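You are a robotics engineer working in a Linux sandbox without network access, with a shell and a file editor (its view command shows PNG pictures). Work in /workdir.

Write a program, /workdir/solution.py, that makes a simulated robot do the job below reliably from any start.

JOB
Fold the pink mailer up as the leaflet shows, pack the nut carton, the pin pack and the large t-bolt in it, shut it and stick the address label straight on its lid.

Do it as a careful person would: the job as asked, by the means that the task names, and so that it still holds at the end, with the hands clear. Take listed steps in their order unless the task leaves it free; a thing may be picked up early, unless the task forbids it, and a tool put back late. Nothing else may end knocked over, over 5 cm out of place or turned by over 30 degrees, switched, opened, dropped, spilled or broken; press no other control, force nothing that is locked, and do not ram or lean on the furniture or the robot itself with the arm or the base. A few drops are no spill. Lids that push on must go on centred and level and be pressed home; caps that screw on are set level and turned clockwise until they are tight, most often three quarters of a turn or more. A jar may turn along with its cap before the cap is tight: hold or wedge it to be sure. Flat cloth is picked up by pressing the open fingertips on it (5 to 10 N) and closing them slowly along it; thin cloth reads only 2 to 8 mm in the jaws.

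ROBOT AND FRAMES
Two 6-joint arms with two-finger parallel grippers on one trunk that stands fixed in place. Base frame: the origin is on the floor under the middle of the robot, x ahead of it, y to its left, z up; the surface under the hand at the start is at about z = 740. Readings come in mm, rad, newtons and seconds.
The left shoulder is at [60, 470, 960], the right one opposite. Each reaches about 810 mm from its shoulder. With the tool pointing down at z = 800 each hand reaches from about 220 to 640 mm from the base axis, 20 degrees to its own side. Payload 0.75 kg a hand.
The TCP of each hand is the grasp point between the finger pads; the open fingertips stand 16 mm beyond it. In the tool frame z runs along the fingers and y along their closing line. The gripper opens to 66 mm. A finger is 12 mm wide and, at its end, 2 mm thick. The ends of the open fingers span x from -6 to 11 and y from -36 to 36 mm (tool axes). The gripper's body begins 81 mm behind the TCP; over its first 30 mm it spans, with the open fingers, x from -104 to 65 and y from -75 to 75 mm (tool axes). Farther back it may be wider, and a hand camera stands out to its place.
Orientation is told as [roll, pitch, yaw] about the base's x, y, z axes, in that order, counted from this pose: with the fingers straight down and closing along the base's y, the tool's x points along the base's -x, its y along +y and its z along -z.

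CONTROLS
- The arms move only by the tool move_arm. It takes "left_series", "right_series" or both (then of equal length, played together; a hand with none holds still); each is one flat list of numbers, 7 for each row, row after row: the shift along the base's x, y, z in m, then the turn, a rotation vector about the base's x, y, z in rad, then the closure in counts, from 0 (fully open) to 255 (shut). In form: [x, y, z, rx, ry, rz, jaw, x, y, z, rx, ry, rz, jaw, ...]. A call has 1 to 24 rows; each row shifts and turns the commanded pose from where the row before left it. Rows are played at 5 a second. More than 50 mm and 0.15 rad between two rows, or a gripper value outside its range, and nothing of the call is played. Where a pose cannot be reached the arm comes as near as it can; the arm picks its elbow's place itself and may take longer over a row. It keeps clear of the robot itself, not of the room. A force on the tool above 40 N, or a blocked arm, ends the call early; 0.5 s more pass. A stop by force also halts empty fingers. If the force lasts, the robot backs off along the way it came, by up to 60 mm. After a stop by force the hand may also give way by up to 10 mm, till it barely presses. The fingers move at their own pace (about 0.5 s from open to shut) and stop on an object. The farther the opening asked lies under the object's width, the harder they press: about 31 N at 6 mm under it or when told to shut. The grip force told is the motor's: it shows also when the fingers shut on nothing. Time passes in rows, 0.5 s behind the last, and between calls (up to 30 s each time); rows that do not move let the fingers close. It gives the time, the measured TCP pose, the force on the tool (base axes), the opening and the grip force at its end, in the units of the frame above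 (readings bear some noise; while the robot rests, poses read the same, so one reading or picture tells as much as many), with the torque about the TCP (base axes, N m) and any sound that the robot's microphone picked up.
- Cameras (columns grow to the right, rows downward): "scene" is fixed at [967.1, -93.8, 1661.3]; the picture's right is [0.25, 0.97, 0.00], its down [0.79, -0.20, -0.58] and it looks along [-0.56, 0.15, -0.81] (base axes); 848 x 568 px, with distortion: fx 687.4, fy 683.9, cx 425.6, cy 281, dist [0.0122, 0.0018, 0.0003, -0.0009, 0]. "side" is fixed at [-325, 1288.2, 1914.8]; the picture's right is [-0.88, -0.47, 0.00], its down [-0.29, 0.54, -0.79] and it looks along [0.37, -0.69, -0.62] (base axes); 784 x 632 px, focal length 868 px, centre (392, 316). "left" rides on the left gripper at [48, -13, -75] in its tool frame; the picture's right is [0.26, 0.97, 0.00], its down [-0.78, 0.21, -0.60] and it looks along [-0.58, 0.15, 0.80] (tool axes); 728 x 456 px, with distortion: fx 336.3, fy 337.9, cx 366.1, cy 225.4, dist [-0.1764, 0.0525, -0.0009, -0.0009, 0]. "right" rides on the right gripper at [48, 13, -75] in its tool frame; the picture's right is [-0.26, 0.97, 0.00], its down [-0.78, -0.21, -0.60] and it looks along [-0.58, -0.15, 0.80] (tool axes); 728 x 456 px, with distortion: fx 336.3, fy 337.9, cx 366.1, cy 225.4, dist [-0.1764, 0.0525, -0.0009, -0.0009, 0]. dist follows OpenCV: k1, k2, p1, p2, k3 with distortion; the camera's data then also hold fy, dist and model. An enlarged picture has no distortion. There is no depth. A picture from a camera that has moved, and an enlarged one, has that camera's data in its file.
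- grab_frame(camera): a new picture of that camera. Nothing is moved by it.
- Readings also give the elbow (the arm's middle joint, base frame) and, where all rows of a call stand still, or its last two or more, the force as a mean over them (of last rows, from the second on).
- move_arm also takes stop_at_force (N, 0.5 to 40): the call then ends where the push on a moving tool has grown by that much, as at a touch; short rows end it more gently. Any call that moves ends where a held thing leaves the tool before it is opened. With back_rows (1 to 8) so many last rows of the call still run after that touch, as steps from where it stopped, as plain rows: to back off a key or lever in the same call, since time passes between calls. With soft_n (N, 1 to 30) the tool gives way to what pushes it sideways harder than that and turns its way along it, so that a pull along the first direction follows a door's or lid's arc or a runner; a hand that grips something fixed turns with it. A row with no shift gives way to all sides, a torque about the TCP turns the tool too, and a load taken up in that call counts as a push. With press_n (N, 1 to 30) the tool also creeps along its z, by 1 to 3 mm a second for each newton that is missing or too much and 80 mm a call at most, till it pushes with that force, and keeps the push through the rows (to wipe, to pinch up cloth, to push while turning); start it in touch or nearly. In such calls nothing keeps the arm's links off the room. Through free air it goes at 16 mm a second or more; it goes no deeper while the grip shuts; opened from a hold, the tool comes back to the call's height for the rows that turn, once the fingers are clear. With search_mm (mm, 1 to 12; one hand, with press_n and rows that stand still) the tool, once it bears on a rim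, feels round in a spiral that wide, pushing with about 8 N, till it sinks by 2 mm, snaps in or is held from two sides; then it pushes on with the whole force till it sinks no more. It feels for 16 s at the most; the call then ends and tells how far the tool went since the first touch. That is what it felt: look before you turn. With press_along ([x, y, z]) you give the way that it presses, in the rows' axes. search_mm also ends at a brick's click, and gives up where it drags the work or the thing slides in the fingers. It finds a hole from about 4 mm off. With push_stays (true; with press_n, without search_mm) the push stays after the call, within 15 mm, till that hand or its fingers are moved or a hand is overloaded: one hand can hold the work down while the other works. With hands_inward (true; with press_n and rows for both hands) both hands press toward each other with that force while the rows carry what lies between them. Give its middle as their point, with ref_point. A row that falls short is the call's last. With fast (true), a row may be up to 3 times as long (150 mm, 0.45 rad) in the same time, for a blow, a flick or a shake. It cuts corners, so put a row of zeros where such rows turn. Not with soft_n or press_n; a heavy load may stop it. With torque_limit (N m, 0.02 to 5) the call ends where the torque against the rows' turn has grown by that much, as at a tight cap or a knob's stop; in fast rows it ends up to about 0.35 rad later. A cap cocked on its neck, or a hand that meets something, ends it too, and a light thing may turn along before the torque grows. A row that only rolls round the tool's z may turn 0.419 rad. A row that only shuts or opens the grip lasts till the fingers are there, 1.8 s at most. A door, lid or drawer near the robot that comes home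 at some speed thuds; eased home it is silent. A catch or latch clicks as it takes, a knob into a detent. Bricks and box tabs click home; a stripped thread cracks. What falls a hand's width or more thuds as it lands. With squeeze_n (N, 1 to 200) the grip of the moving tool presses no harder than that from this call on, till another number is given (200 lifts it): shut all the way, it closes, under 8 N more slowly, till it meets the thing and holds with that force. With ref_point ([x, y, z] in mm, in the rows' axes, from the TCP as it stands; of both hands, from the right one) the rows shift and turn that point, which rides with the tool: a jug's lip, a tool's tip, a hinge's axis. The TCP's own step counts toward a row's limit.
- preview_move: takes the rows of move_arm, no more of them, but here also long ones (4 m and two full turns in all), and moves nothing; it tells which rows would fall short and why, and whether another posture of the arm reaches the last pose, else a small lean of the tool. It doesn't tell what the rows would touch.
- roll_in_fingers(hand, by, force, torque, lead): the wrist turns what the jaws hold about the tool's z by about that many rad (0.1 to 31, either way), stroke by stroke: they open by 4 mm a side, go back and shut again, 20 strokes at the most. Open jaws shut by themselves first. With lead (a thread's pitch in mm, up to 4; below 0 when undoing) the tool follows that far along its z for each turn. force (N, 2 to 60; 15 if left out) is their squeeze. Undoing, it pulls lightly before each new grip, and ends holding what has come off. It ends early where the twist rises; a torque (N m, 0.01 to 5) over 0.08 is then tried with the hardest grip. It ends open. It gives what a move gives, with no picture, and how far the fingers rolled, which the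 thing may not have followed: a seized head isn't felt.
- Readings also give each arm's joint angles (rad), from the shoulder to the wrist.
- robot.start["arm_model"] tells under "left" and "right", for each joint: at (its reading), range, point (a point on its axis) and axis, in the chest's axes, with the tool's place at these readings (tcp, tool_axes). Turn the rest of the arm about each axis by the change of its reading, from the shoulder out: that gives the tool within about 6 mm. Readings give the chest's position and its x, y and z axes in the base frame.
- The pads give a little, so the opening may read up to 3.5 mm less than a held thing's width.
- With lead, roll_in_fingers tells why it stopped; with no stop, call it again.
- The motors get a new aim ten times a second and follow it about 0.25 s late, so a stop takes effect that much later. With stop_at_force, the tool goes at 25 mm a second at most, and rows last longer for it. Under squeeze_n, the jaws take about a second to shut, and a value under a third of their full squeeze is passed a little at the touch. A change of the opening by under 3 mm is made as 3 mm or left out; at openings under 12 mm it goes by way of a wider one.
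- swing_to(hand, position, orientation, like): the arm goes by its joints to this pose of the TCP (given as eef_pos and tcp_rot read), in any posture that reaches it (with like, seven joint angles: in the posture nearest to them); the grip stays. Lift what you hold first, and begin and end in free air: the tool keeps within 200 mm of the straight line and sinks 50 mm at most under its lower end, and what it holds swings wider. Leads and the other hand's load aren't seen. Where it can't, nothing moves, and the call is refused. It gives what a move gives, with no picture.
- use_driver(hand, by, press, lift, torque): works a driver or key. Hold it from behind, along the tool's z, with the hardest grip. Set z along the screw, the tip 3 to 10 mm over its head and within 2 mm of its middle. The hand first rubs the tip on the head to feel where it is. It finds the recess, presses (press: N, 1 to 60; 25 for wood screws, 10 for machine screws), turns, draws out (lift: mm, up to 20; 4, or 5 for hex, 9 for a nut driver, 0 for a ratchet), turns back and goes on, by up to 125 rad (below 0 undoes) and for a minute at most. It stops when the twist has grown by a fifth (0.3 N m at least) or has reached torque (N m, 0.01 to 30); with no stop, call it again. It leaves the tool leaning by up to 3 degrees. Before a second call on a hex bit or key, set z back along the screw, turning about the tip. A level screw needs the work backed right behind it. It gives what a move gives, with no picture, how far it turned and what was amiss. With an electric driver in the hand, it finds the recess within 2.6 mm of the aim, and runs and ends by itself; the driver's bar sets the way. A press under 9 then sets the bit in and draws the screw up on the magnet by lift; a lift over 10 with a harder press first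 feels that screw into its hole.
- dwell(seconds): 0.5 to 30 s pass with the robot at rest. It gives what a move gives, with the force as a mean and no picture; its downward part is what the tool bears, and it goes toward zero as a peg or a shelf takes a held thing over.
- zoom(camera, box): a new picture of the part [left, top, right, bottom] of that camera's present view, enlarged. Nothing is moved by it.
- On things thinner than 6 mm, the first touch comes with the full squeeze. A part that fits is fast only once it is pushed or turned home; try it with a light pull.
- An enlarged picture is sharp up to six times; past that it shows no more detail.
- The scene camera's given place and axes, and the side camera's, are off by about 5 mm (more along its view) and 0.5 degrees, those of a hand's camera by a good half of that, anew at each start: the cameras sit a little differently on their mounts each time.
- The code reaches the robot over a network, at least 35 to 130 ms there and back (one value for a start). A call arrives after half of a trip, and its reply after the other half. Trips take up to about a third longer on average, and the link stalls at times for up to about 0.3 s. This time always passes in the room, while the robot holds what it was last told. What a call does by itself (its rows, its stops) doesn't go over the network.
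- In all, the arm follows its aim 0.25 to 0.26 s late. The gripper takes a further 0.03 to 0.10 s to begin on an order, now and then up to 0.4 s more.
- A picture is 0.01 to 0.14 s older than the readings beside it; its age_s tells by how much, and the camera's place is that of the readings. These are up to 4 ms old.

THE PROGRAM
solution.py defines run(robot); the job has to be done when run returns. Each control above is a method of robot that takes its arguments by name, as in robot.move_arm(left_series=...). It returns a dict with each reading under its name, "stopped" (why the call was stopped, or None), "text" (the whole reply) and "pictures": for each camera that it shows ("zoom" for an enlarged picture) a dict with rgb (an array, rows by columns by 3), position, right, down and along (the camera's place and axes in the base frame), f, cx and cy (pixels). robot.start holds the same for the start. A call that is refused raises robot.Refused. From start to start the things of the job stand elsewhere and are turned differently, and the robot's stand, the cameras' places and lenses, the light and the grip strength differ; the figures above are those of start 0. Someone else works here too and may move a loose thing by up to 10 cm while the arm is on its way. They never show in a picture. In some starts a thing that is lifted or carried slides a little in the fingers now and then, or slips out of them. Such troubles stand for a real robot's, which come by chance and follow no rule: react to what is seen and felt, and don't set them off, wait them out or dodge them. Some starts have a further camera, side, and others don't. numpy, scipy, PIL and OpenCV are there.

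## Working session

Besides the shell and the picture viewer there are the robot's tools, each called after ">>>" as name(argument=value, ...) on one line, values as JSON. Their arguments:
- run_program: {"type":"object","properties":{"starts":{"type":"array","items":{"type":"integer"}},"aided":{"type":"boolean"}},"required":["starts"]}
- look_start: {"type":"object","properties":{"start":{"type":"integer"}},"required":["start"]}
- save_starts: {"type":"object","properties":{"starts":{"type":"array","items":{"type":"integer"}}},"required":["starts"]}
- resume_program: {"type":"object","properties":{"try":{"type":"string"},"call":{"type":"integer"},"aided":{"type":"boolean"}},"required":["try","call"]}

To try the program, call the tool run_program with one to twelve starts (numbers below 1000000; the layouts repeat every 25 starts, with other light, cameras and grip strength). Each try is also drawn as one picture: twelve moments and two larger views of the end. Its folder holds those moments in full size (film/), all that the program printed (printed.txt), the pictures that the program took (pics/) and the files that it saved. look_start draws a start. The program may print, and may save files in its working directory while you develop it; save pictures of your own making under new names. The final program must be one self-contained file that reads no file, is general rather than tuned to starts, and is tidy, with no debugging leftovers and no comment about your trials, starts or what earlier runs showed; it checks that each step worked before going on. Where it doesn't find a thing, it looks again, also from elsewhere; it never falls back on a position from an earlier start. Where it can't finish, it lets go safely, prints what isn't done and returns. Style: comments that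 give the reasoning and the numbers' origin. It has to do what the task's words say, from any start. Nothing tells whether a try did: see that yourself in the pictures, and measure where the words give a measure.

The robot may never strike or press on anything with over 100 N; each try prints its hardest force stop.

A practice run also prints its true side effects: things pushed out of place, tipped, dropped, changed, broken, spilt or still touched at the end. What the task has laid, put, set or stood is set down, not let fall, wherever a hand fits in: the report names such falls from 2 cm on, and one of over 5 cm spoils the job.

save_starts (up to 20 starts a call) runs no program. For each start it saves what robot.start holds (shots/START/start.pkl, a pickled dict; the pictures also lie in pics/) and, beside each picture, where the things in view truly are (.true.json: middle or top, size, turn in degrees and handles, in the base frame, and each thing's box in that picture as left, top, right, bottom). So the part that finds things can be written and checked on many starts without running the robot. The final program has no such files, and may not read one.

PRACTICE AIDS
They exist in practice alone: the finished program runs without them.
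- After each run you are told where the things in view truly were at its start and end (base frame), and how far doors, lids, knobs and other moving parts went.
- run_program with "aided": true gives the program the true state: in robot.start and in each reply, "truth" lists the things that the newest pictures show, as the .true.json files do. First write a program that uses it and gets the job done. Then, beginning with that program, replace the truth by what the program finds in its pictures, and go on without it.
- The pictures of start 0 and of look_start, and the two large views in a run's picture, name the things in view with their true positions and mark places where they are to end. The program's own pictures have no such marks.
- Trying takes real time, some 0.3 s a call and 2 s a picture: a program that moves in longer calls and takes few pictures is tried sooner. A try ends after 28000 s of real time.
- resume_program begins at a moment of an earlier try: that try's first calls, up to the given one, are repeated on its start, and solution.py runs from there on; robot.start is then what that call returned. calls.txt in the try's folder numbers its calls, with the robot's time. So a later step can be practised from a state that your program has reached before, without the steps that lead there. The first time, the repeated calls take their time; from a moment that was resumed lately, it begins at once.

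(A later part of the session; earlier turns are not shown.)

```bash
cd /workdir; ls; wc -l src/*.py
```

```text
__pycache__
an1.py
an2.py
an20.py
an3.py
an30.py
an31.py
an4.py
an5.py
an6.py
an7.py
an8.py
an9.py
base.py
build.sh
cal.pkl
cal1.pkl
cal1.py
cal2.py
cal3.py
cp0_cal.pkl
e1.py
e10.py
e11.py
e12.py
e13.py
e14.py
e15.py
e16.py
e17.py
e18.py
e19.py
e2.py
e20.py
e21.py
e22.py
e23.py
e24.py
e25.py
e26.py
e27.py
e28.py
e29.py
e3.py
e30.py
e31.py
e32.py
e33.py
e4.py
e40.py
e5.py
e50.py
e6.py
e7.py
e8.py
e9.py
ed.py
feas.py
hp.py
hp2.py
last.sh
lib.py
maps.py
mock.py
model.py
montage.py
mos.py
ov.py
pics
room.py
rooms.pkl
runs
seq.py
shots
showmaps.py
solution.py
src
src_0500
src_1140
st.py
start0
summ.py
summ2.py
t1.py
t10.py
t2.py
t3.py
t5.py
t6.py
t7.py
t8.py
t9.py
t_fit.py
t_rough.py
t_things.py
top.py
v
vv.py
why.py
   184 src/a_geom.py
   222 src/b_rig.py
   121 src/c_flat.py
    94 src/d_mailer.py
   150 src/d_see.py
   241 src/e_plan.py
   198 src/e_things.py
   190 src/e_view.py
   560 src/f_fold.py
   232 src/g_pack.py
   120 src/h_label.py
   226 src/i_main.py
   136 src/z_dev.py
  2674 total
```

```bash
cd /workdir; cat src/a_geom.py src/b_rig.py
```

```text
import copy
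import functools
import re

import cv2
import numpy as np
from scipy.optimize import least_squares, minimize
from scipy.spatial.distance import cdist
from scipy.spatial.transform import Rotation

# ---------------------------------------------------------------------------------------------
# Geometry. Lengths are in mm and angles in rad. A pose is a pair (point, 3 x 3 matrix of axes).
# ---------------------------------------------------------------------------------------------
TABLE = 740.0
UP = np.array([0.0, 0.0, 1.0])
DOWN_TOOL = np.diag([-1.0, 1.0, -1.0])
SIDE = {'left': 1, 'right': -1}
rad = np.radians


def vec(*x):
    return np.array(x, float)


def cross(a, b):
    return vec(a[1] * b[2] - a[2] * b[1], a[2] * b[0] - a[0] * b[2], a[0] * b[1] - a[1] * b[0])


def unit(v):
    return np.asarray(v, float) / np.linalg.norm(v)


def turn(w):
    return cv2.Rodrigues(np.asarray(w, float))[0]


def turn_of(axes):
    return Rotation.from_matrix(axes).as_rotvec()


def about_x(a):
    c, s = np.cos(a), np.sin(a)
    return np.array([[1, 0, 0], [0, c, -s], [0, s, c]])


def about_y(a):
    c, s = np.cos(a), np.sin(a)
    return np.array([[c, 0, s], [0, 1, 0], [-s, 0, c]])


def about_z(a):
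    c, s = np.cos(a), np.sin(a)
    return np.array([[c, -s, 0], [s, c, 0], [0, 0, 1]])


def tool_axes(along, closing):
    """Axes of a tool whose fingers point `along` and close as nearly along `closing` as they can."""
    z = unit(along)
    y = unit(np.asarray(closing, float) - z * np.dot(closing, z))
    return np.array([cross(y, z), y, z]).T


def wrap(a):
    return (a + np.pi) % (2 * np.pi) - np.pi


# Link lengths and joint ranges are those of robot.start["arm_model"], without its idle third joint.
UPPER_ARM, ELBOW_SET, FOREARM, HAND = 300.0, 60.0, 300.0, 199.7
TIP = vec(5.5, 0, 16.3)
# The robot does not lead its wrist through the straight position, so the wrist stays bent one way.
JOINT_MIN = vec(-3.054, -1.815, 0.33, -3.054, 0.14, -3.054)
JOINT_MAX = vec(3.054, 1.222, 3.107, 3.054, 2.199, 3.054)


def shoulder(hand):
    return vec(60, 470 * SIDE[hand], 960)


def chain(hand, q):
    """Elbow, wrist, TCP, tool axes and the joints' axes at the joint angles q."""
    g = -SIDE[hand]
    a0 = about_z(g * q[0])
    a1 = a0 @ about_y(q[1])
    a2 = a1 @ about_y(q[2])
    a3 = a2 @ about_z(g * q[3])
    a4 = a3 @ about_y(q[4])
    a5 = a4 @ about_z(g * q[5])
    elbow = shoulder(hand) + a1 @ vec(ELBOW_SET, 0, UPPER_ARM)
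    wrist = elbow + a2[:, 2] * FOREARM
    tcp = wrist + a5[:, 2] * HAND
    return elbow, wrist, tcp, a5, [g * UP, a1[:, 1], a2[:, 1], g * a3[:, 2], a4[:, 1], g * a5[:, 2]]


def jacobian(hand, q):
    elbow, wrist, tcp, _, spin = chain(hand, q)
    lever = tcp - np.array([shoulder(hand)] * 2 + [elbow] + [wrist] * 3)
    return np.hstack([np.cross(spin, lever), spin]).T


def forward(hand, q):
    return chain(hand, q)[2:4]


def inverse(hand, tcp, axes, near=None):
    """Joint angles with the elbow up, or None out of reach. The rolls go on from the angles `near`."""
    g = -SIDE[hand]
    d = tcp - axes[:, 2] * HAND - shoulder(hand)
    upper, set_angle = np.hypot(ELBOW_SET, UPPER_ARM), np.arctan2(ELBOW_SET, UPPER_ARM)
    c = (d @ d - upper ** 2 - FOREARM ** 2) / (2 * upper * FOREARM)
    if abs(c) > 1:
        return None
    bend, bearing = np.arccos(c), np.arctan2(d[1], d[0])
    q1 = (np.arctan2(np.hypot(d[0], d[1]), d[2]) - set_angle
          - np.arctan2(FOREARM * np.sin(bend), upper + FOREARM * np.cos(bend)))
    q2 = bend + set_angle
    m = (about_z(bearing) @ about_y(q1 + q2)).T @ axes
    q = vec(g * bearing, q1, q2, g * np.arctan2(m[1, 2], m[0, 2]),
            np.arccos(np.clip(m[2, 2], -1, 1)), g * np.arctan2(m[2, 1], -m[2, 0]))
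    if near is not None:
        q[3:] = near[3:] + wrap(q[3:] - near[3:])
    return q


class Camera:
    """A picture with the place, axes (as columns: right, down, along) and lens of its camera."""

    def __init__(self, picture, place=None, axes=None):
        self.picture = picture
        self.rgb = picture['rgb']
        self.place = np.array(picture['position'], float) if place is None else place
        self.axes = np.column_stack([picture[k] for k in ('right', 'down', 'along')]) if axes is None else axes
        self.focal = vec(picture['f'], picture.get('fy', picture['f']))
        self.centre = vec(picture['cx'], picture['cy'])
        self.dist = np.array(picture.get('dist', np.zeros(5)), float)
        self.matrix = np.vstack([np.column_stack([np.diag(self.focal), self.centre]), UP])

    def at(self, place, axes):
        return Camera(self.picture, place, axes)

    def nudged(self, x):
        return self.at(self.place + x[:3], turn(x[3:6]) @ self.axes)

    def plain(self):
        """The same view without the distortion of the lens."""
        if not self.dist.any():
            return self
        picture = dict(self.picture, rgb=cv2.undistort(self.rgb, self.matrix, self.dist), dist=np.zeros(5))
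        return Camera(picture, self.place, self.axes)

    def project(self, points):
        p = (np.asarray(points, float) - self.place) @ self.axes
        depth = np.maximum(p[..., 2], 1e-3)
        x, y = p[..., 0] / depth, p[..., 1] / depth
        k1, k2, p1, p2, k3 = self.dist
        r2 = x * x + y * y
        k = 1 + r2 * (k1 + r2 * (k2 + r2 * k3))
        bent = np.stack([x * k + 2 * p1 * x * y + p2 * (r2 + 2 * x * x),
                         y * k + p1 * (r2 + 2 * y * y) + 2 * p2 * x * y], -1)
        return bent * self.focal + self.centre

    def shows(self, points, margin=4):
        p = (np.asarray(points, float) - self.place) @ self.axes
        px = self.project(points)
        size = vec(self.rgb.shape[1], self.rgb.shape[0])
        # Beyond 60 degrees off the axis the lens formula no longer holds.
        return ((p[..., 2] > 20) & (np.hypot(p[..., 0], p[..., 1]) < 1.75 * p[..., 2])
                & (px >= margin).all(-1) & (px < size - 1 - margin).all(-1))

    def rays(self, pixels):
        stop = (cv2.TERM_CRITERIA_COUNT, 20, 0)
        xy = cv2.undistortPointsIter(np.asarray(pixels, float).reshape(-1, 1, 2), self.matrix, self.dist, None, None, stop)
        return np.column_stack([xy[:, 0], np.ones(len(xy))]) @ self.axes.T

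    def on_level(self, pixels, z):
        rays = self.rays(pixels)
        return self.place + rays * ((z - self.place[2]) / rays[:, 2])[:, None]


def sample(image, pixels):
    """Values of a float image at an (n, m, 2) array of pixel places; NaN outside."""
    p = np.clip(pixels, -9, 9999).astype(np.float32)
    return cv2.remap(image, p[..., 0], p[..., 1], cv2.INTER_LINEAR,
                     borderMode=cv2.BORDER_CONSTANT, borderValue=(np.nan,) * 4)


# ---------------------------------------------------------------------------------------------
# The arms. All poses from here on are true poses of the point between the fingertips.
# ---------------------------------------------------------------------------------------------
class Trouble(Exception):
    """A step cannot be done or did not work."""


PLAY = vec(4, 13, 11, 2, 4, 4) / 1000
STIFFNESS = vec(82, 235, 275, 50, 125, 12) * 1000
OPEN, SHUT = 0, 255
NO_LOAD = np.zeros((0, 3))


def jaw_for(opening):
    return float(np.clip(255 * (1 - opening / 66), 0, 255))


class Way:
    """A waypoint: fingertip place, tool axes, jaw order, and the force and the torque about that
    place (N mm) that the hand is to exert."""

    def __init__(self, tip=None, axes=None, jaw=None, push=(0, 0, 0), twist=(0, 0, 0)):
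        self.tip, self.axes, self.jaw = tip, axes, jaw
        self.push, self.twist = vec(*push), vec(*twist)


class Arm:
    def __init__(self, hand, reply):
        self.hand = hand
        self.offsets, self.shift, self.mount = np.zeros(6), np.zeros(3), np.zeros(6)
        self.play, self.eye, self.load = PLAY.copy(), None, NO_LOAD
        self.read(reply)
        self.aim = self.q.copy()
        self.drag = np.zeros(6)
        self.goal = Way(*self.pose(), OPEN)
        self.lookout = self.end = self.q

    def read(self, reply):
        hand = self.hand
        self.tcp = np.array(reply[hand + '_eef_pos'], float)
        self.tcp_axes = Rotation.from_euler('xyz', reply[hand + '_tcp_rot']).as_matrix() @ DOWN_TOOL
        self.q = np.delete(np.array(reply[hand + '_joint angles'], float), 2)
        self.opening = reply[hand + '_opening']
        self.force = np.array(reply.get(hand + '_mean force', reply[hand + '_contact_force']), float)
        self.torque = np.array(reply[hand + '_torque'], float)

    def pose(self, q=None):
        tcp, axes = forward(self.hand, (self.q if q is None else q) + self.offsets)
        return tcp + self.shift + axes @ TIP, axes

    def joints_for(self, tip, axes, near=None):
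        q = inverse(self.hand, tip - self.shift - axes @ TIP, axes, near)
        return None if q is None else q - self.offsets

    def true_camera(self, camera, state=None):
        q, tcp, tcp_axes = state or (self.q, self.tcp, self.tcp_axes)
        tip, axes = self.pose(q)
        seat = tcp_axes.T @ (camera.place - tcp) - TIP + self.mount[:3]
        return camera.at(tip + axes @ seat, axes @ turn(self.mount[3:]) @ tcp_axes.T @ camera.axes)

    def rows(self, ways):
        """Rows of move_arm that lead through the waypoints, one each."""
        rows, at = [], self.q.copy()
        for way in ways:
            q = self.joints_for(way.tip, way.axes, at)
            if q is None or (q < JOINT_MIN).any() or (q > JOINT_MAX).any():
                raise Trouble(f'the {self.hand} hand does not reach {np.round(way.tip)}')
            self.drag = np.clip(self.drag + (q - at) / 0.002, -1, 1)
            at = q
            wrench = np.r_[way.push, way.twist + cross(way.axes @ TIP, way.push)]
            load = jacobian(self.hand, q).T @ wrench / STIFFNESS
            aim = q + self.drag * self.play + load
            (p0, a0), (p1, a1) = forward(self.hand, self.aim), forward(self.hand, aim)
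            rows.append(np.r_[(p1 - p0) / 1000, turn_of(a1 @ a0.T), way.jaw])
            self.aim, self.end = aim, q
        return np.array(rows)

    def stop(self):
        """After a stop the robot aims at where it is."""
        self.aim, self.drag, self.goal = self.q.copy(), np.zeros(6), Way(*self.pose(), self.goal.jaw)

    def learn_aim(self):
        seen = self.q + self.drag * self.play
        self.aim += 0.6 * (np.abs(self.drag) > 0.99) * (seen - self.aim)


def between(a, b, t):
    return Way(a.tip + (b.tip - a.tip) * t, turn(turn_of(b.axes @ a.axes.T) * t) @ a.axes, b.jaw,
               a.push + (b.push - a.push) * t, a.twist + (b.twist - a.twist) * t)


class Rig:
    real = True

    def __init__(self, robot):
        self.robot = robot
        self.arms = {hand: Arm(hand, robot.start) for hand in SIDE}
        self.room, self.clicks, self.cost, self.limit = Room({}), 0, 0.0, HOPELESS

    def __getitem__(self, hand):
        return self.arms[hand]

    def take(self, reply):
        for arm in self.arms.values():
            arm.read(reply)
        self.clicks += sum(line.count('click') for line in reply['text'].splitlines() if line.startswith('heard'))
        return reply

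    def move(self, paths, step=25.0, free=True, rest=0, **options):
        paths = {h: list(p) if isinstance(p, (list, tuple)) else [p] for h, p in paths.items()}
        dense = {h: [] for h in paths}
        last = {h: self[h].goal for h in paths}
        for i in range(max(map(len, paths.values()))):
            ends, count = {}, 1
            for h, path in paths.items():
                a, b = last[h], path[min(i, len(path) - 1)]
                ends[h] = b = Way(a.tip if b.tip is None else np.asarray(b.tip, float),
                                  a.axes if b.axes is None else b.axes, a.jaw if b.jaw is None else b.jaw,
                                  b.push, b.twist)
                count = max(count, np.linalg.norm(b.tip - a.tip) / step,
                            np.linalg.norm(turn_of(b.axes @ a.axes.T)) / min(0.135, step / 120))
            count = int(np.ceil(count - 1e-6))
            for h in paths:
                dense[h] += [between(last[h], ends[h], (k + 1) / count) for k in range(count)]
            last = ends
        dense = {h: ways + ways[-1:] * rest for h, ways in dense.items()}
        while dense:
            done = self.play({h: self[h].rows(ways) for h, ways in dense.items()}, options)
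            dense = {h: ways[done:] for h, ways in dense.items() if ways[done:]}
        for h in paths:
            self[h].goal = last[h]
            if free:
                self[h].learn_aim()

    def play(self, rows, options):
        """Plays the rows and tells how many of them are done."""
        # A row may hold 50 mm and 0.15 rad; the allowance for friction can push one over that.
        parts = np.ceil(np.max([np.maximum(np.linalg.norm(r[:, :3], axis=1) / 0.049, np.linalg.norm(r[:, 3:6], axis=1) / 0.149)
                                for r in rows.values()], 0)).clip(1).astype(int)
        for r in rows.values():
            r[:, :6] /= parts[:, None]
        rows, count = {h: r.repeat(parts, 0) for h, r in rows.items()}, parts.sum()
        for i in range(0, count, 24):
            series = {h + '_series': np.concatenate(r[i:i + 24]).tolist() for h, r in rows.items()}
            borne = {h: arm.force[2] for h, arm in self.arms.items()}
            reply = self.take(self.robot.move_arm(**series, **options))
            failure = reply['stopped'] or ('out of reach' in reply['text'] and 'a row fell short')
            if failure:
                for h in rows:
                    self[h].stop()
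                # A stop also takes the push off a hand that holds the mailer down. It is put back on.
                for h, arm in self.arms.items():
                    if reply['stopped'] and (goal := arm.goal).push.any() and arm.force[2] < borne[h] / 2:
                        arm.stop()
                        self.move({h: Way(push=goal.push, twist=goal.twist)}, free=False, rest=1)
                # The robot takes card that gives way between the fingers for a thing that is lost.
                lost = re.search(r'row (\d+).*held thing left', failure)
                if lost and not any(len(self[h].load) for h in rows):
                    return np.searchsorted(parts.cumsum(), i + int(lost[1]) - 1, 'right')
                raise Trouble(f'a move was stopped: {failure}')
        return len(parts)

    def wait(self, seconds):
        self.take(self.robot.dwell(seconds=seconds))

    def check(self, condition, complaint):
        if not condition:
            raise Trouble(complaint)

    def settle(self, hands, within=1.0, tries=3):
        for _ in range(tries):
            off = [h for h in hands if np.linalg.norm(self[h].pose()[0] - self[h].goal.tip) > within]
            if not off:
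                return
            self.move({h: Way() for h in off}, rest=1)

    def look(self, name):
        camera = Camera(self.robot.grab_frame(camera=name)['pictures'][name])
        if name not in SIDE:
            return camera
        arm = self[name]
        arm.eye = camera.at(arm.tcp_axes.T @ (camera.place - arm.tcp), arm.tcp_axes.T @ camera.axes)
        return arm.true_camera(camera)

    def look_at(self, hand, points):
        """A picture from a hand that is enlarged to hold just the points."""
        arm = self[hand]
        if arm.eye is None:
            self.look(hand)
        camera = arm.true_camera(arm.eye.at(arm.tcp + arm.tcp_axes @ arm.eye.place, arm.tcp_axes @ arm.eye.axes))
        size = vec(*camera.rgb.shape[1::-1])
        pixels = camera.project(points[camera.shows(points, -150)]).clip(0, size)
        low, high = (pixels.min(0), pixels.max(0)) if len(pixels) else (0 * size, size)
        extent = size * np.clip(((high - low + 16) / size).max(), 1 / 6, 1)
        corner = np.clip((low + high - extent) / 2, 0, size - extent)
        box = [int(x) for x in np.r_[corner, corner + extent]]
        return arm.true_camera(Camera(self.robot.zoom(camera=hand, box=box)['pictures']['zoom']))


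class Rehearsal(Rig):
    """A rig that only pretends to move, to find out whether a step can be done and at what cost."""
    real = False

    def __init__(self, rig, frame, limit):
        self.arms = {hand: copy.copy(arm) for hand, arm in rig.arms.items()}
        self.room, self.clicks, self.cost, self.limit = rig.room, 0, 0.0, limit
        set_lookouts(self, frame)
        for arm in self.arms.values():
            arm.q = arm.lookout
            arm.stop()

    def play(self, rows, options):
        for hand in rows:
            self[hand].q = self[hand].end
        self.clicks += 2
        return len(rows[hand])

    def settle(self, *arguments):
        pass

    wait = check = settle
```

```bash
cd /workdir; cat src/c_flat.py src/d_mailer.py src/d_see.py
```

```text
# ---------------------------------------------------------------------------------------------
# The flat blank, and calibration of the arms on it.
# ---------------------------------------------------------------------------------------------
CARD = 1.6
CUT_EDGES = [
    [(-111.8, 10.5), (-111.8, 83.5)], [(-110, 83.7), (-108.8, 107), (-94.5, 132.7), (-60, 132.7)],
    [(-54.7, 128), (-54.7, 144)], [(-51.5, 144.5), (-48.3, 204.8), (-38, 204.8)], [(-18, 204.8), (18, 204.8)],
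    [(38, 204.8), (48.3, 204.8), (51.5, 144.5)], [(54.7, 144), (54.7, 128)],
    [(60, 132.7), (94.5, 132.7), (108.8, 107), (110, 83.7)],
    [(113.5, 80), (116.5, 92), (124, 103.5), (134, 113), (145, 120.5), (157, 127.3), (193.7, 127.3), (211, 79)],
    [(216.5, 73.5), (246.5, 73.5), (255, 71.8), (262, 67), (266.8, 60), (268.5, 51.5), (268.5, 0)]]


def edge_points(lines, step=3.0):
    points, normals = [], []
    for line in lines:
        for a, b in zip(np.array(line, float), np.array(line[1:], float)):
            length = np.linalg.norm(b - a)
            t = (b - a) / length
            for s in np.linspace(2, length - 2, max(2, int(length / step))):
                points.append(np.r_[a + t * s, 0])
                normals.append(vec(-t[1], t[0], 0))
    mirror = vec(1, -1, 1)
    return np.vstack([points, points * mirror]), np.vstack([normals, normals * mirror])


OUTLINE, OUTWARD = edge_points(CUT_EDGES)


class Frame:
    """A level frame on the table."""

    def __init__(self, x, y, yaw, z=TABLE):
        self.origin, self.yaw, self.axes = vec(x, y, z), yaw, about_z(yaw)

    def __call__(self, *point):
        return self.origin + np.asarray(point[0] if len(point) == 1 else point, float) @ self.axes.T

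    def way(self, *direction):
        return np.asarray(direction[0] if len(direction) == 1 else direction, float) @ self.axes.T

    def local(self, point):
        return (np.asarray(point, float) - self.origin) @ self.axes


def pinkness(rgb):
    f = cv2.GaussianBlur(rgb.astype(np.float32), (0, 0), 0.8)
    r, g, b = f[..., 0], f[..., 1], f[..., 2]
    return 3 * (b - g + 0.25 * (r - g)) / (r + g + b + 40), f.mean(2)


def find_edges(camera, pink, light, points, outward, reach):
    px = camera.project(points)
    t = camera.project(points + np.cross(UP, outward)) - px
    n = np.column_stack([-t[:, 1], t[:, 0]]) / np.linalg.norm(t, axis=1)[:, None]
    n *= np.sign(((camera.project(points + outward) - px) * n).sum(1))[:, None]
    s = np.arange(-reach - 3, reach + 3.01, 0.5)
    lines = px[:, None] + s[None, :, None] * n[:, None]
    a, l = sample(pink, lines), sample(light, lines)
    drop = a[:, 4:-8] - a[:, 8:-4]
    hidden = np.minimum(l[:, :-12], l[:, 12:]) < 0.45 * np.maximum(l[:, :-12], l[:, 12:])
    drop = np.where(np.isnan(drop) | hidden | ~(a[:, :-12] > 0.02) | ~(a[:, 12:] < 0.02), 0, drop)
    i, k = drop.argmax(1).clip(1, drop.shape[1] - 2), np.arange(len(px))
    y0, y1, y2 = drop[k, i - 1], drop[k, i], drop[k, i + 1]
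    off = s[6:-6][i] + 0.5 * np.clip(0.5 * (y0 - y2) / np.minimum(y0 - 2 * y1 + y2, -1e-9), -1, 1)
    found = y1 > 0.08
    return points[found], (px + off[:, None] * n)[found], n[found]


def camera_from_blank(camera, blank):
    pink, light = pinkness(camera.rgb)
    points, outward = blank(OUTLINE + CARD * UP), blank.way(OUTWARD)
    sight, model = Sight(camera, blank.origin), Mailer(blank)
    plain = sight.camera

    def overlap(x):
        sight.camera = plain.nudged(np.r_[0, 0, 0, x])
        return sight.overlap(model) - 1e5 * x @ x

    x = np.r_[0, 0, 0, climb(overlap, 3, 0.04, 0.004)]
    for reach in (20, 12, 6, 4, 3):
        view = camera.nudged(x)
        seen = view.shows(points)
        if seen.sum() < 40:
            return None
        p, px, n = find_edges(view, pink, light, points[seen], outward[seen], reach)
        if len(p) < 40:
            return None
        fit = least_squares(lambda x: np.r_[((camera.nudged(x).project(p) - px) * n).sum(1), x[:3] / 20, x[3:] / 0.08],
                            x, loss='cauchy', f_scale=max(reach / 6, 0.5), x_scale=[1] * 3 + [0.004] * 3)
        x = fit.x
    hits = (np.abs(fit.fun[:-6]) < 1).sum()
    if hits < 100:
        return None
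    spread = np.linalg.inv(fit.jac.T @ fit.jac) * 0.3 ** 2 + np.diag([0.3 ** 2] * 3 + [0.001 ** 2] * 3)
    return camera.nudged(x), np.linalg.cholesky(np.linalg.inv(spread)).T


ERROR_SPREAD = np.r_[rad([2, 0.5, 0.5, 5, 2, 4]), 8, 8, 3, 3, 3, 4, rad([0.4] * 3)]


def fit_arms(rig, views, blank):
    """views: (hand, state, camera as read, camera found, weights)"""
    def apply(x):
        for i, arm in enumerate(rig.arms.values()):
            arm.offsets, arm.shift, arm.mount = np.split(x[15 * i:15 * i + 15] * ERROR_SPREAD, [6, 9])
        return Frame(blank.origin[0] + 20 * x[30], blank.origin[1] + 20 * x[31], blank.yaw + 0.1 * x[32])

    def misfit(x):
        moved, out = apply(x), []
        spin = moved.axes @ blank.axes.T
        for hand, state, told, found, weights in views:
            camera = rig[hand].true_camera(told, state)
            out.append(weights @ np.r_[camera.place - moved(blank.local(found.place)),
                                       turn_of(camera.axes @ (spin @ found.axes).T)])
        return np.r_[np.ravel(out), x]

    fit = least_squares(misfit, np.zeros(33), loss='soft_l1', f_scale=2)
    return apply(fit.x), np.linalg.norm(fit.fun[:-33].reshape(-1, 6), axis=1)



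# ---------------------------------------------------------------------------------------------
# The mailer as a tree of flat panels, measured on pictures of the blank. u points from the middle
# of the base to the lid, v to the left. An angle is 0 where a panel lies flat with its parent.
# ---------------------------------------------------------------------------------------------
def mirrored(half):
    return half + [(u, -v) for u, v in half[::-1]]


def make_panels():
    """name: (parent, point on the crease, direction from the crease outward, outline)"""
    panels = {
        'base': (None, (0, 0), (1, 0), mirrored([(-53.5, 85.5), (53.5, 85.5)])),
        'front': ('base', (-53.5, 0), (-1, 0), mirrored([(-101.3, 0.1), (-104.4, 7.4), (-111.8, 10.5), (-111.8, 83.7),
                                                         (-53.5, 83.7)])),
        'back': ('base', (53.5, 0), (1, 0), mirrored([(53.5, 83.7), (111.5, 83.7)])),
        'lid': ('back', (111.5, 0), (1, 0), mirrored([(111.5, 77.5), (215.5, 77.5)])),
        'flap': ('lid', (215.5, 0), (1, 0), mirrored([(215.5, 73.5), (246.5, 73.5), (255, 71.8), (262, 67),
                                                      (266.8, 60), (268.5, 51.5)]))}
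    ear = [(56, 83.7), (56, 128.7), (60, 132.7), (94.5, 132.7), (108.8, 107), (110, 83.7)]
    for side, s in SIDE.items():
        for name, parent, u, v, outline in (
                ('front ear', 'front', -78, 83.7, [(-u, v) for u, v in ear]),
                ('back ear', 'back', 78, 83.7, ear),
                ('outer', 'base', 0, 85.5, [(-54.7, 85.5), (-54.7, 143), (54.7, 143), (54.7, 85.5)]),
                ('top', side + ' outer', 0, 143, [(-52, 143), (-51.5, 148), (51.5, 148), (52, 143)]),
                ('inner', side + ' top', 0, 148, [(-51.5, 148), (-48.3, 204.8), (48.3, 204.8), (51.5, 148)]),
                ('wing', 'lid', 175, 77.5, [(113, 77.5), (113.5, 80), (116.5, 92), (124, 103.5), (134, 113),
                                            (145, 120.5), (157, 127.3), (193.7, 127.3), (211.5, 77.5)])):
            panels[f'{side} {name}'] = (parent, (u, s * v), (0, s), [(u, s * v) for u, v in outline])
    return panels


PANELS = make_panels()


def family(name):
    """A panel and all that hang on it."""
    return [name] + [kin for child, panel in PANELS.items() if panel[0] == name for kin in family(child)]


def along_lines(corners, step, closed=True):
    corners = np.asarray(corners, float)
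    ends = zip(corners, np.roll(corners, -1, 0) if closed else corners[1:])
    return np.vstack([np.linspace(a, b, int(np.linalg.norm(b - a) / step) + 1, endpoint=False) for a, b in ends])


def flat(points):
    """Places (u, v) on the blank as points in the middle of the card's thickness."""
    points = np.asarray(points, float)
    return np.concatenate([points, np.full(points.shape[:-1] + (1,), CARD / 2)], -1)


def inside(outline, step, margin):
    """A grid of places that lie within an outline by the margin at least."""
    outline = np.array(outline, np.float32)
    low, high = outline.min(0) + margin, outline.max(0) - margin
    us, vs = (np.linspace(a, b, max(int((b - a) / step), 0) + 2) for a, b in zip(low, high))
    return np.reshape([(u, v) for u in us for v in vs if cv2.pointPolygonTest(outline, (u, v), True) > margin - 0.1], (-1, 2))


RIMS = {name: flat(np.vstack([along_lines(panel[3], 12), inside(panel[3], 22, 17)])) for name, panel in PANELS.items()}


class Mailer:
    def __init__(self, frame, angles=None):
        self.frame = frame
        self.angles = dict(angles or dict.fromkeys(PANELS, 0.0))
        self.placings = {'base': (frame.axes, frame.origin)}

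    def bent(self, changes):
        return Mailer(self.frame, {**self.angles, **changes})

    def is_boxed(self):
        return min(self.angles[side + ' outer'] for side in SIDE) > 80

    def placing(self, name):
        """Rotation and shift that take a panel from the flat blank to where it is."""
        if name not in self.placings:
            parent, point, (u, v), _ = PANELS[name]
            axes, origin = self.placing(parent)
            bend, point = turn(vec(v, -u, 0) * rad(self.angles[name])), vec(*point, CARD / 2)
            self.placings[name] = axes @ bend, origin + axes @ (point - bend @ point)
        return self.placings[name]

    def point(self, name, points):
        axes, origin = self.placing(name)
        return origin + np.asarray(points, float) @ axes.T

    def cloud(self, leave_out=()):
        """Points on the rims of the panels, as far as they stand up from the table."""
        points = np.vstack([self.point(name, RIMS[name]) for name in PANELS if name not in leave_out])
        return points[points[:, 2] > TABLE + 5]


# ---------------------------------------------------------------------------------------------
# Seeing the mailer: its model is moved and bent till it covers the pink of the pictures and its
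# edges lie on theirs.
# ---------------------------------------------------------------------------------------------
def colours(rgb, blur):
    """Logarithms of brightness, of magenta against green and of blue against red. Shade shifts only
    the first. In any light the second is about 0.37 on the card and 0 or less on all else."""
    r, g, b = np.log(cv2.GaussianBlur(rgb.astype(np.float32), (0, 0), blur) + 6).transpose(2, 0, 1)
    return np.dstack([(r + g + b) / 3, r + b - 2 * g, b - r])


def panel_map():
    """The number of the panel at each millimetre of the blank, counted from u = -130 and v = -220."""
    numbers = np.full((440, 420), -1, np.int16)
    for i, panel in enumerate(PANELS.values()):
        cv2.fillPoly(numbers, [np.round(np.add(panel[3], (130, 220))).astype(np.int32)], i)
    return numbers


def panel_edges(step=4.0):
    """Short pieces of all the panels' outlines: panel number, middle, and half the piece as a vector."""
    pieces = []
    for i, panel in enumerate(PANELS.values()):
        ends = along_lines(panel[3], step)
        half = (np.roll(ends, -1, 0) - ends) / 2
        # The pieces lie on the two faces of the card by turns.
        face = CARD * (np.arange(len(ends)) % 2)
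        pieces.append(np.column_stack([np.full(len(ends), i), ends + half, face, half, 0 * face]))
    pieces = np.vstack(pieces)
    return pieces[:, 0].astype(int), pieces[:, 1:4], pieces[:, 4:]


PANEL_MAP = panel_map()
EDGE_PANEL, EDGE_MIDDLE, EDGE_HALF = panel_edges()
CORNERS = [flat(panel[3]) for panel in PANELS.values()]


class Sight:
    """A picture prepared for comparing with the model of the mailer. Scores are in mm of edge."""

    def __init__(self, camera, near):
        self.camera = camera = camera.plain()
        self.scale = camera.focal[0] / np.linalg.norm(near - camera.place)
        light, magenta, _ = colours(camera.rgb, 1.2).transpose(2, 0, 1)
        # The robot is black, and what it hides counts neither way.
        self.pink = (np.clip((magenta - 0.19) / 0.08, -1, 1) * np.clip((light - 3.3) / 0.9, 0.15, 1))[::2, ::2].copy()
        self.slopes = {}

    def excuse(self, points):
        """What is not pink within the hull of the points no longer counts."""
        within = cv2.fillConvexPoly(np.zeros(self.pink.shape, np.uint8), convex(self.camera.project(points) / 2), 1, shift=4)
        self.pink[(within > 0) & (self.pink < 0)] = 0

    def silhouette(self, mailer):
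        mask = np.zeros(self.pink.shape, np.uint8)
        corners = self.camera.project(np.vstack([mailer.point(*each) for each in zip(PANELS, CORNERS)]))
        corners = np.round(8 * corners.clip(-3000, 3000)).astype(np.int32)
        for polygon in np.split(corners, np.cumsum([len(c) for c in CORNERS])[:-1]):
            cv2.fillPoly(mask, [polygon], 1, shift=4)
        return mask

    def overlap(self, mailer):
        """4 square millimetres of pink under the model weigh as much as 1 mm of edge."""
        mask = self.silhouette(mailer)
        return cv2.mean(self.pink, mask)[0] * cv2.countNonZero(mask) / self.scale ** 2

    def share(self, mailer):
        """Of what the model covers and the robot does not hide: 1 if all is pink, -1 if nothing is."""
        under = self.pink[self.silhouette(mailer) > 0]
        return under.sum() / (np.abs(under).sum() + 2000 * self.scale ** 2 / 4 * 0.1)

    def edges(self, mailer, blur):
        """For each piece of edge: the length of it that is in sight, and how sharp an edge lies there (0 to 1)."""
        if blur not in self.slopes:
            c = colours(self.camera.rgb, max(blur * self.scale, 0.7)) * np.float32((1, 1.5, 0.7))
            self.slopes[blur] = [cv2.Sobel(c, -1, *d) * np.float32(max(blur * self.scale, 1) / 8) for d in ((1, 0), (0, 1))]
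        axes, origin = map(np.array, zip(*map(mailer.placing, PANELS)))
        middle = origin[EDGE_PANEL] + np.einsum('nij,nj->ni', axes[EDGE_PANEL], EDGE_MIDDLE)
        half = np.einsum('nij,nj->ni', axes[EDGE_PANEL], EDGE_HALF)
        eye = np.einsum('pi,pij->pj', self.camera.place - origin, axes)[:, None]
        rays = (middle - self.camera.place) @ axes
        reach = (CARD / 2 - eye[..., 2]) / (rays[..., 2] + 1e-9)
        u, v = ((eye[..., k] + reach * rays[..., k] + shift).clip(0, 419).astype(int) for k, shift in ((0, 130.5), (1, 220.5)))
        hidden = ((PANEL_MAP[v, u] == np.arange(len(PANELS))[:, None]) & (reach < 0.9995)).any(0)
        pixels = self.camera.project(middle)
        along = self.camera.project(middle + half) - pixels
        length = np.linalg.norm(along, axis=1) + 1e-6
        c, s = (along / length[:, None]).T[..., None]
        dx, dy = (sample(slope, pixels[None])[0] for slope in self.slopes[blur])
        across, lengthwise = (((dy * c - dx * s) ** 2).sum(1), ((dx * c + dy * s) ** 2).sum(1))
        sharp = np.sqrt(across) / (np.sqrt(across) + 3 * np.sqrt(lengthwise) + 0.08)
        return np.where(hidden | np.isnan(sharp), 0, 2 * length / self.scale), np.nan_to_num(sharp)

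    def score(self, mailer, blur):
        length, sharp = self.edges(mailer, blur)
        return 0.25 * self.overlap(mailer) + length @ (sharp - 0.15)


def moved(mailer, x):
    """The mailer shifted by x[0] and x[1] and turned by x[2], which is in mm at a radius of 100 mm."""
    return Mailer(Frame(*(mailer.frame.origin[:2] + x[:2]), mailer.frame.yaw + x[2] / 100), mailer.angles)


def climb(score, count, step, fine):
    """Where a score of `count` numbers is highest, from zeros on."""
    simplex = step * np.vstack([np.zeros(count), np.eye(count)])
    return minimize(lambda x: -score(x), simplex[0], method='Nelder-Mead',
                    options=dict(initial_simplex=simplex, xatol=fine, fatol=np.inf, maxfev=40 * count)).x


def fit_mailer(cameras, mailer, loose):
    """The mailer as the pictures show it. `loose` gives the range of each angle that is not known."""
    sights = [Sight(camera, mailer.frame(0, 0, 40)) for camera in cameras]
    # The box may hold the items or bear the label.
    for sight in sights if mailer.is_boxed() else ():
        sight.excuse(mailer.frame(block_rims((-45, -66, 2), (45, 66, 59), 200)))

    def score(m, blur):
        return sum(sight.score(m, blur) for sight in sights)

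    def scan(m):
        for name, (low, high) in loose.items():
            m = max((m.bent({name: a}) for a in np.arange(low, high + 0.1, 3)), key=lambda m: score(m, 1.6))
        return m

    def cover(m, step):
        return moved(m, climb(lambda x: sum(sight.overlap(moved(m, x)) for sight in sights), 3, step, 1.5))

    def polish(m, blur):
        def varied(x):
            return moved(m, x).bent({name: m.angles[name] + by for name, by in zip(loose, x[3:])})
        return varied(climb(lambda x: score(varied(x), blur), 3 + len(loose), 1.5 * blur, 0.3))

    # Either it is about where it was, or it has been shifted.
    guesses = scan(mailer), scan(cover(scan(cover(mailer, 20)), 4))
    return polish(max((polish(m, 1.6) for m in guesses), key=lambda m: score(m, 1.6)), 0.8), sights


def rough_blank(cameras):
    """The flat blank, wherever it lies before the robot, and the share of it that is seen pink."""
    sights = [Sight(camera, vec(350, 0, TABLE)) for camera in cameras]

    def overlap(m):
        return sum(sight.overlap(m) for sight in sights)

    guesses = [Mailer(Frame(330, y, yaw)) for y in (-180, 0, 180) for yaw in (-1.2, -0.6, 0, 0.6, 1.2)]
    blank = max((moved(m, climb(lambda x: overlap(moved(m, x)), 3, 30, 3)) for m in guesses), key=overlap)
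    return blank.frame, max(sight.share(blank) for sight in sights)
```

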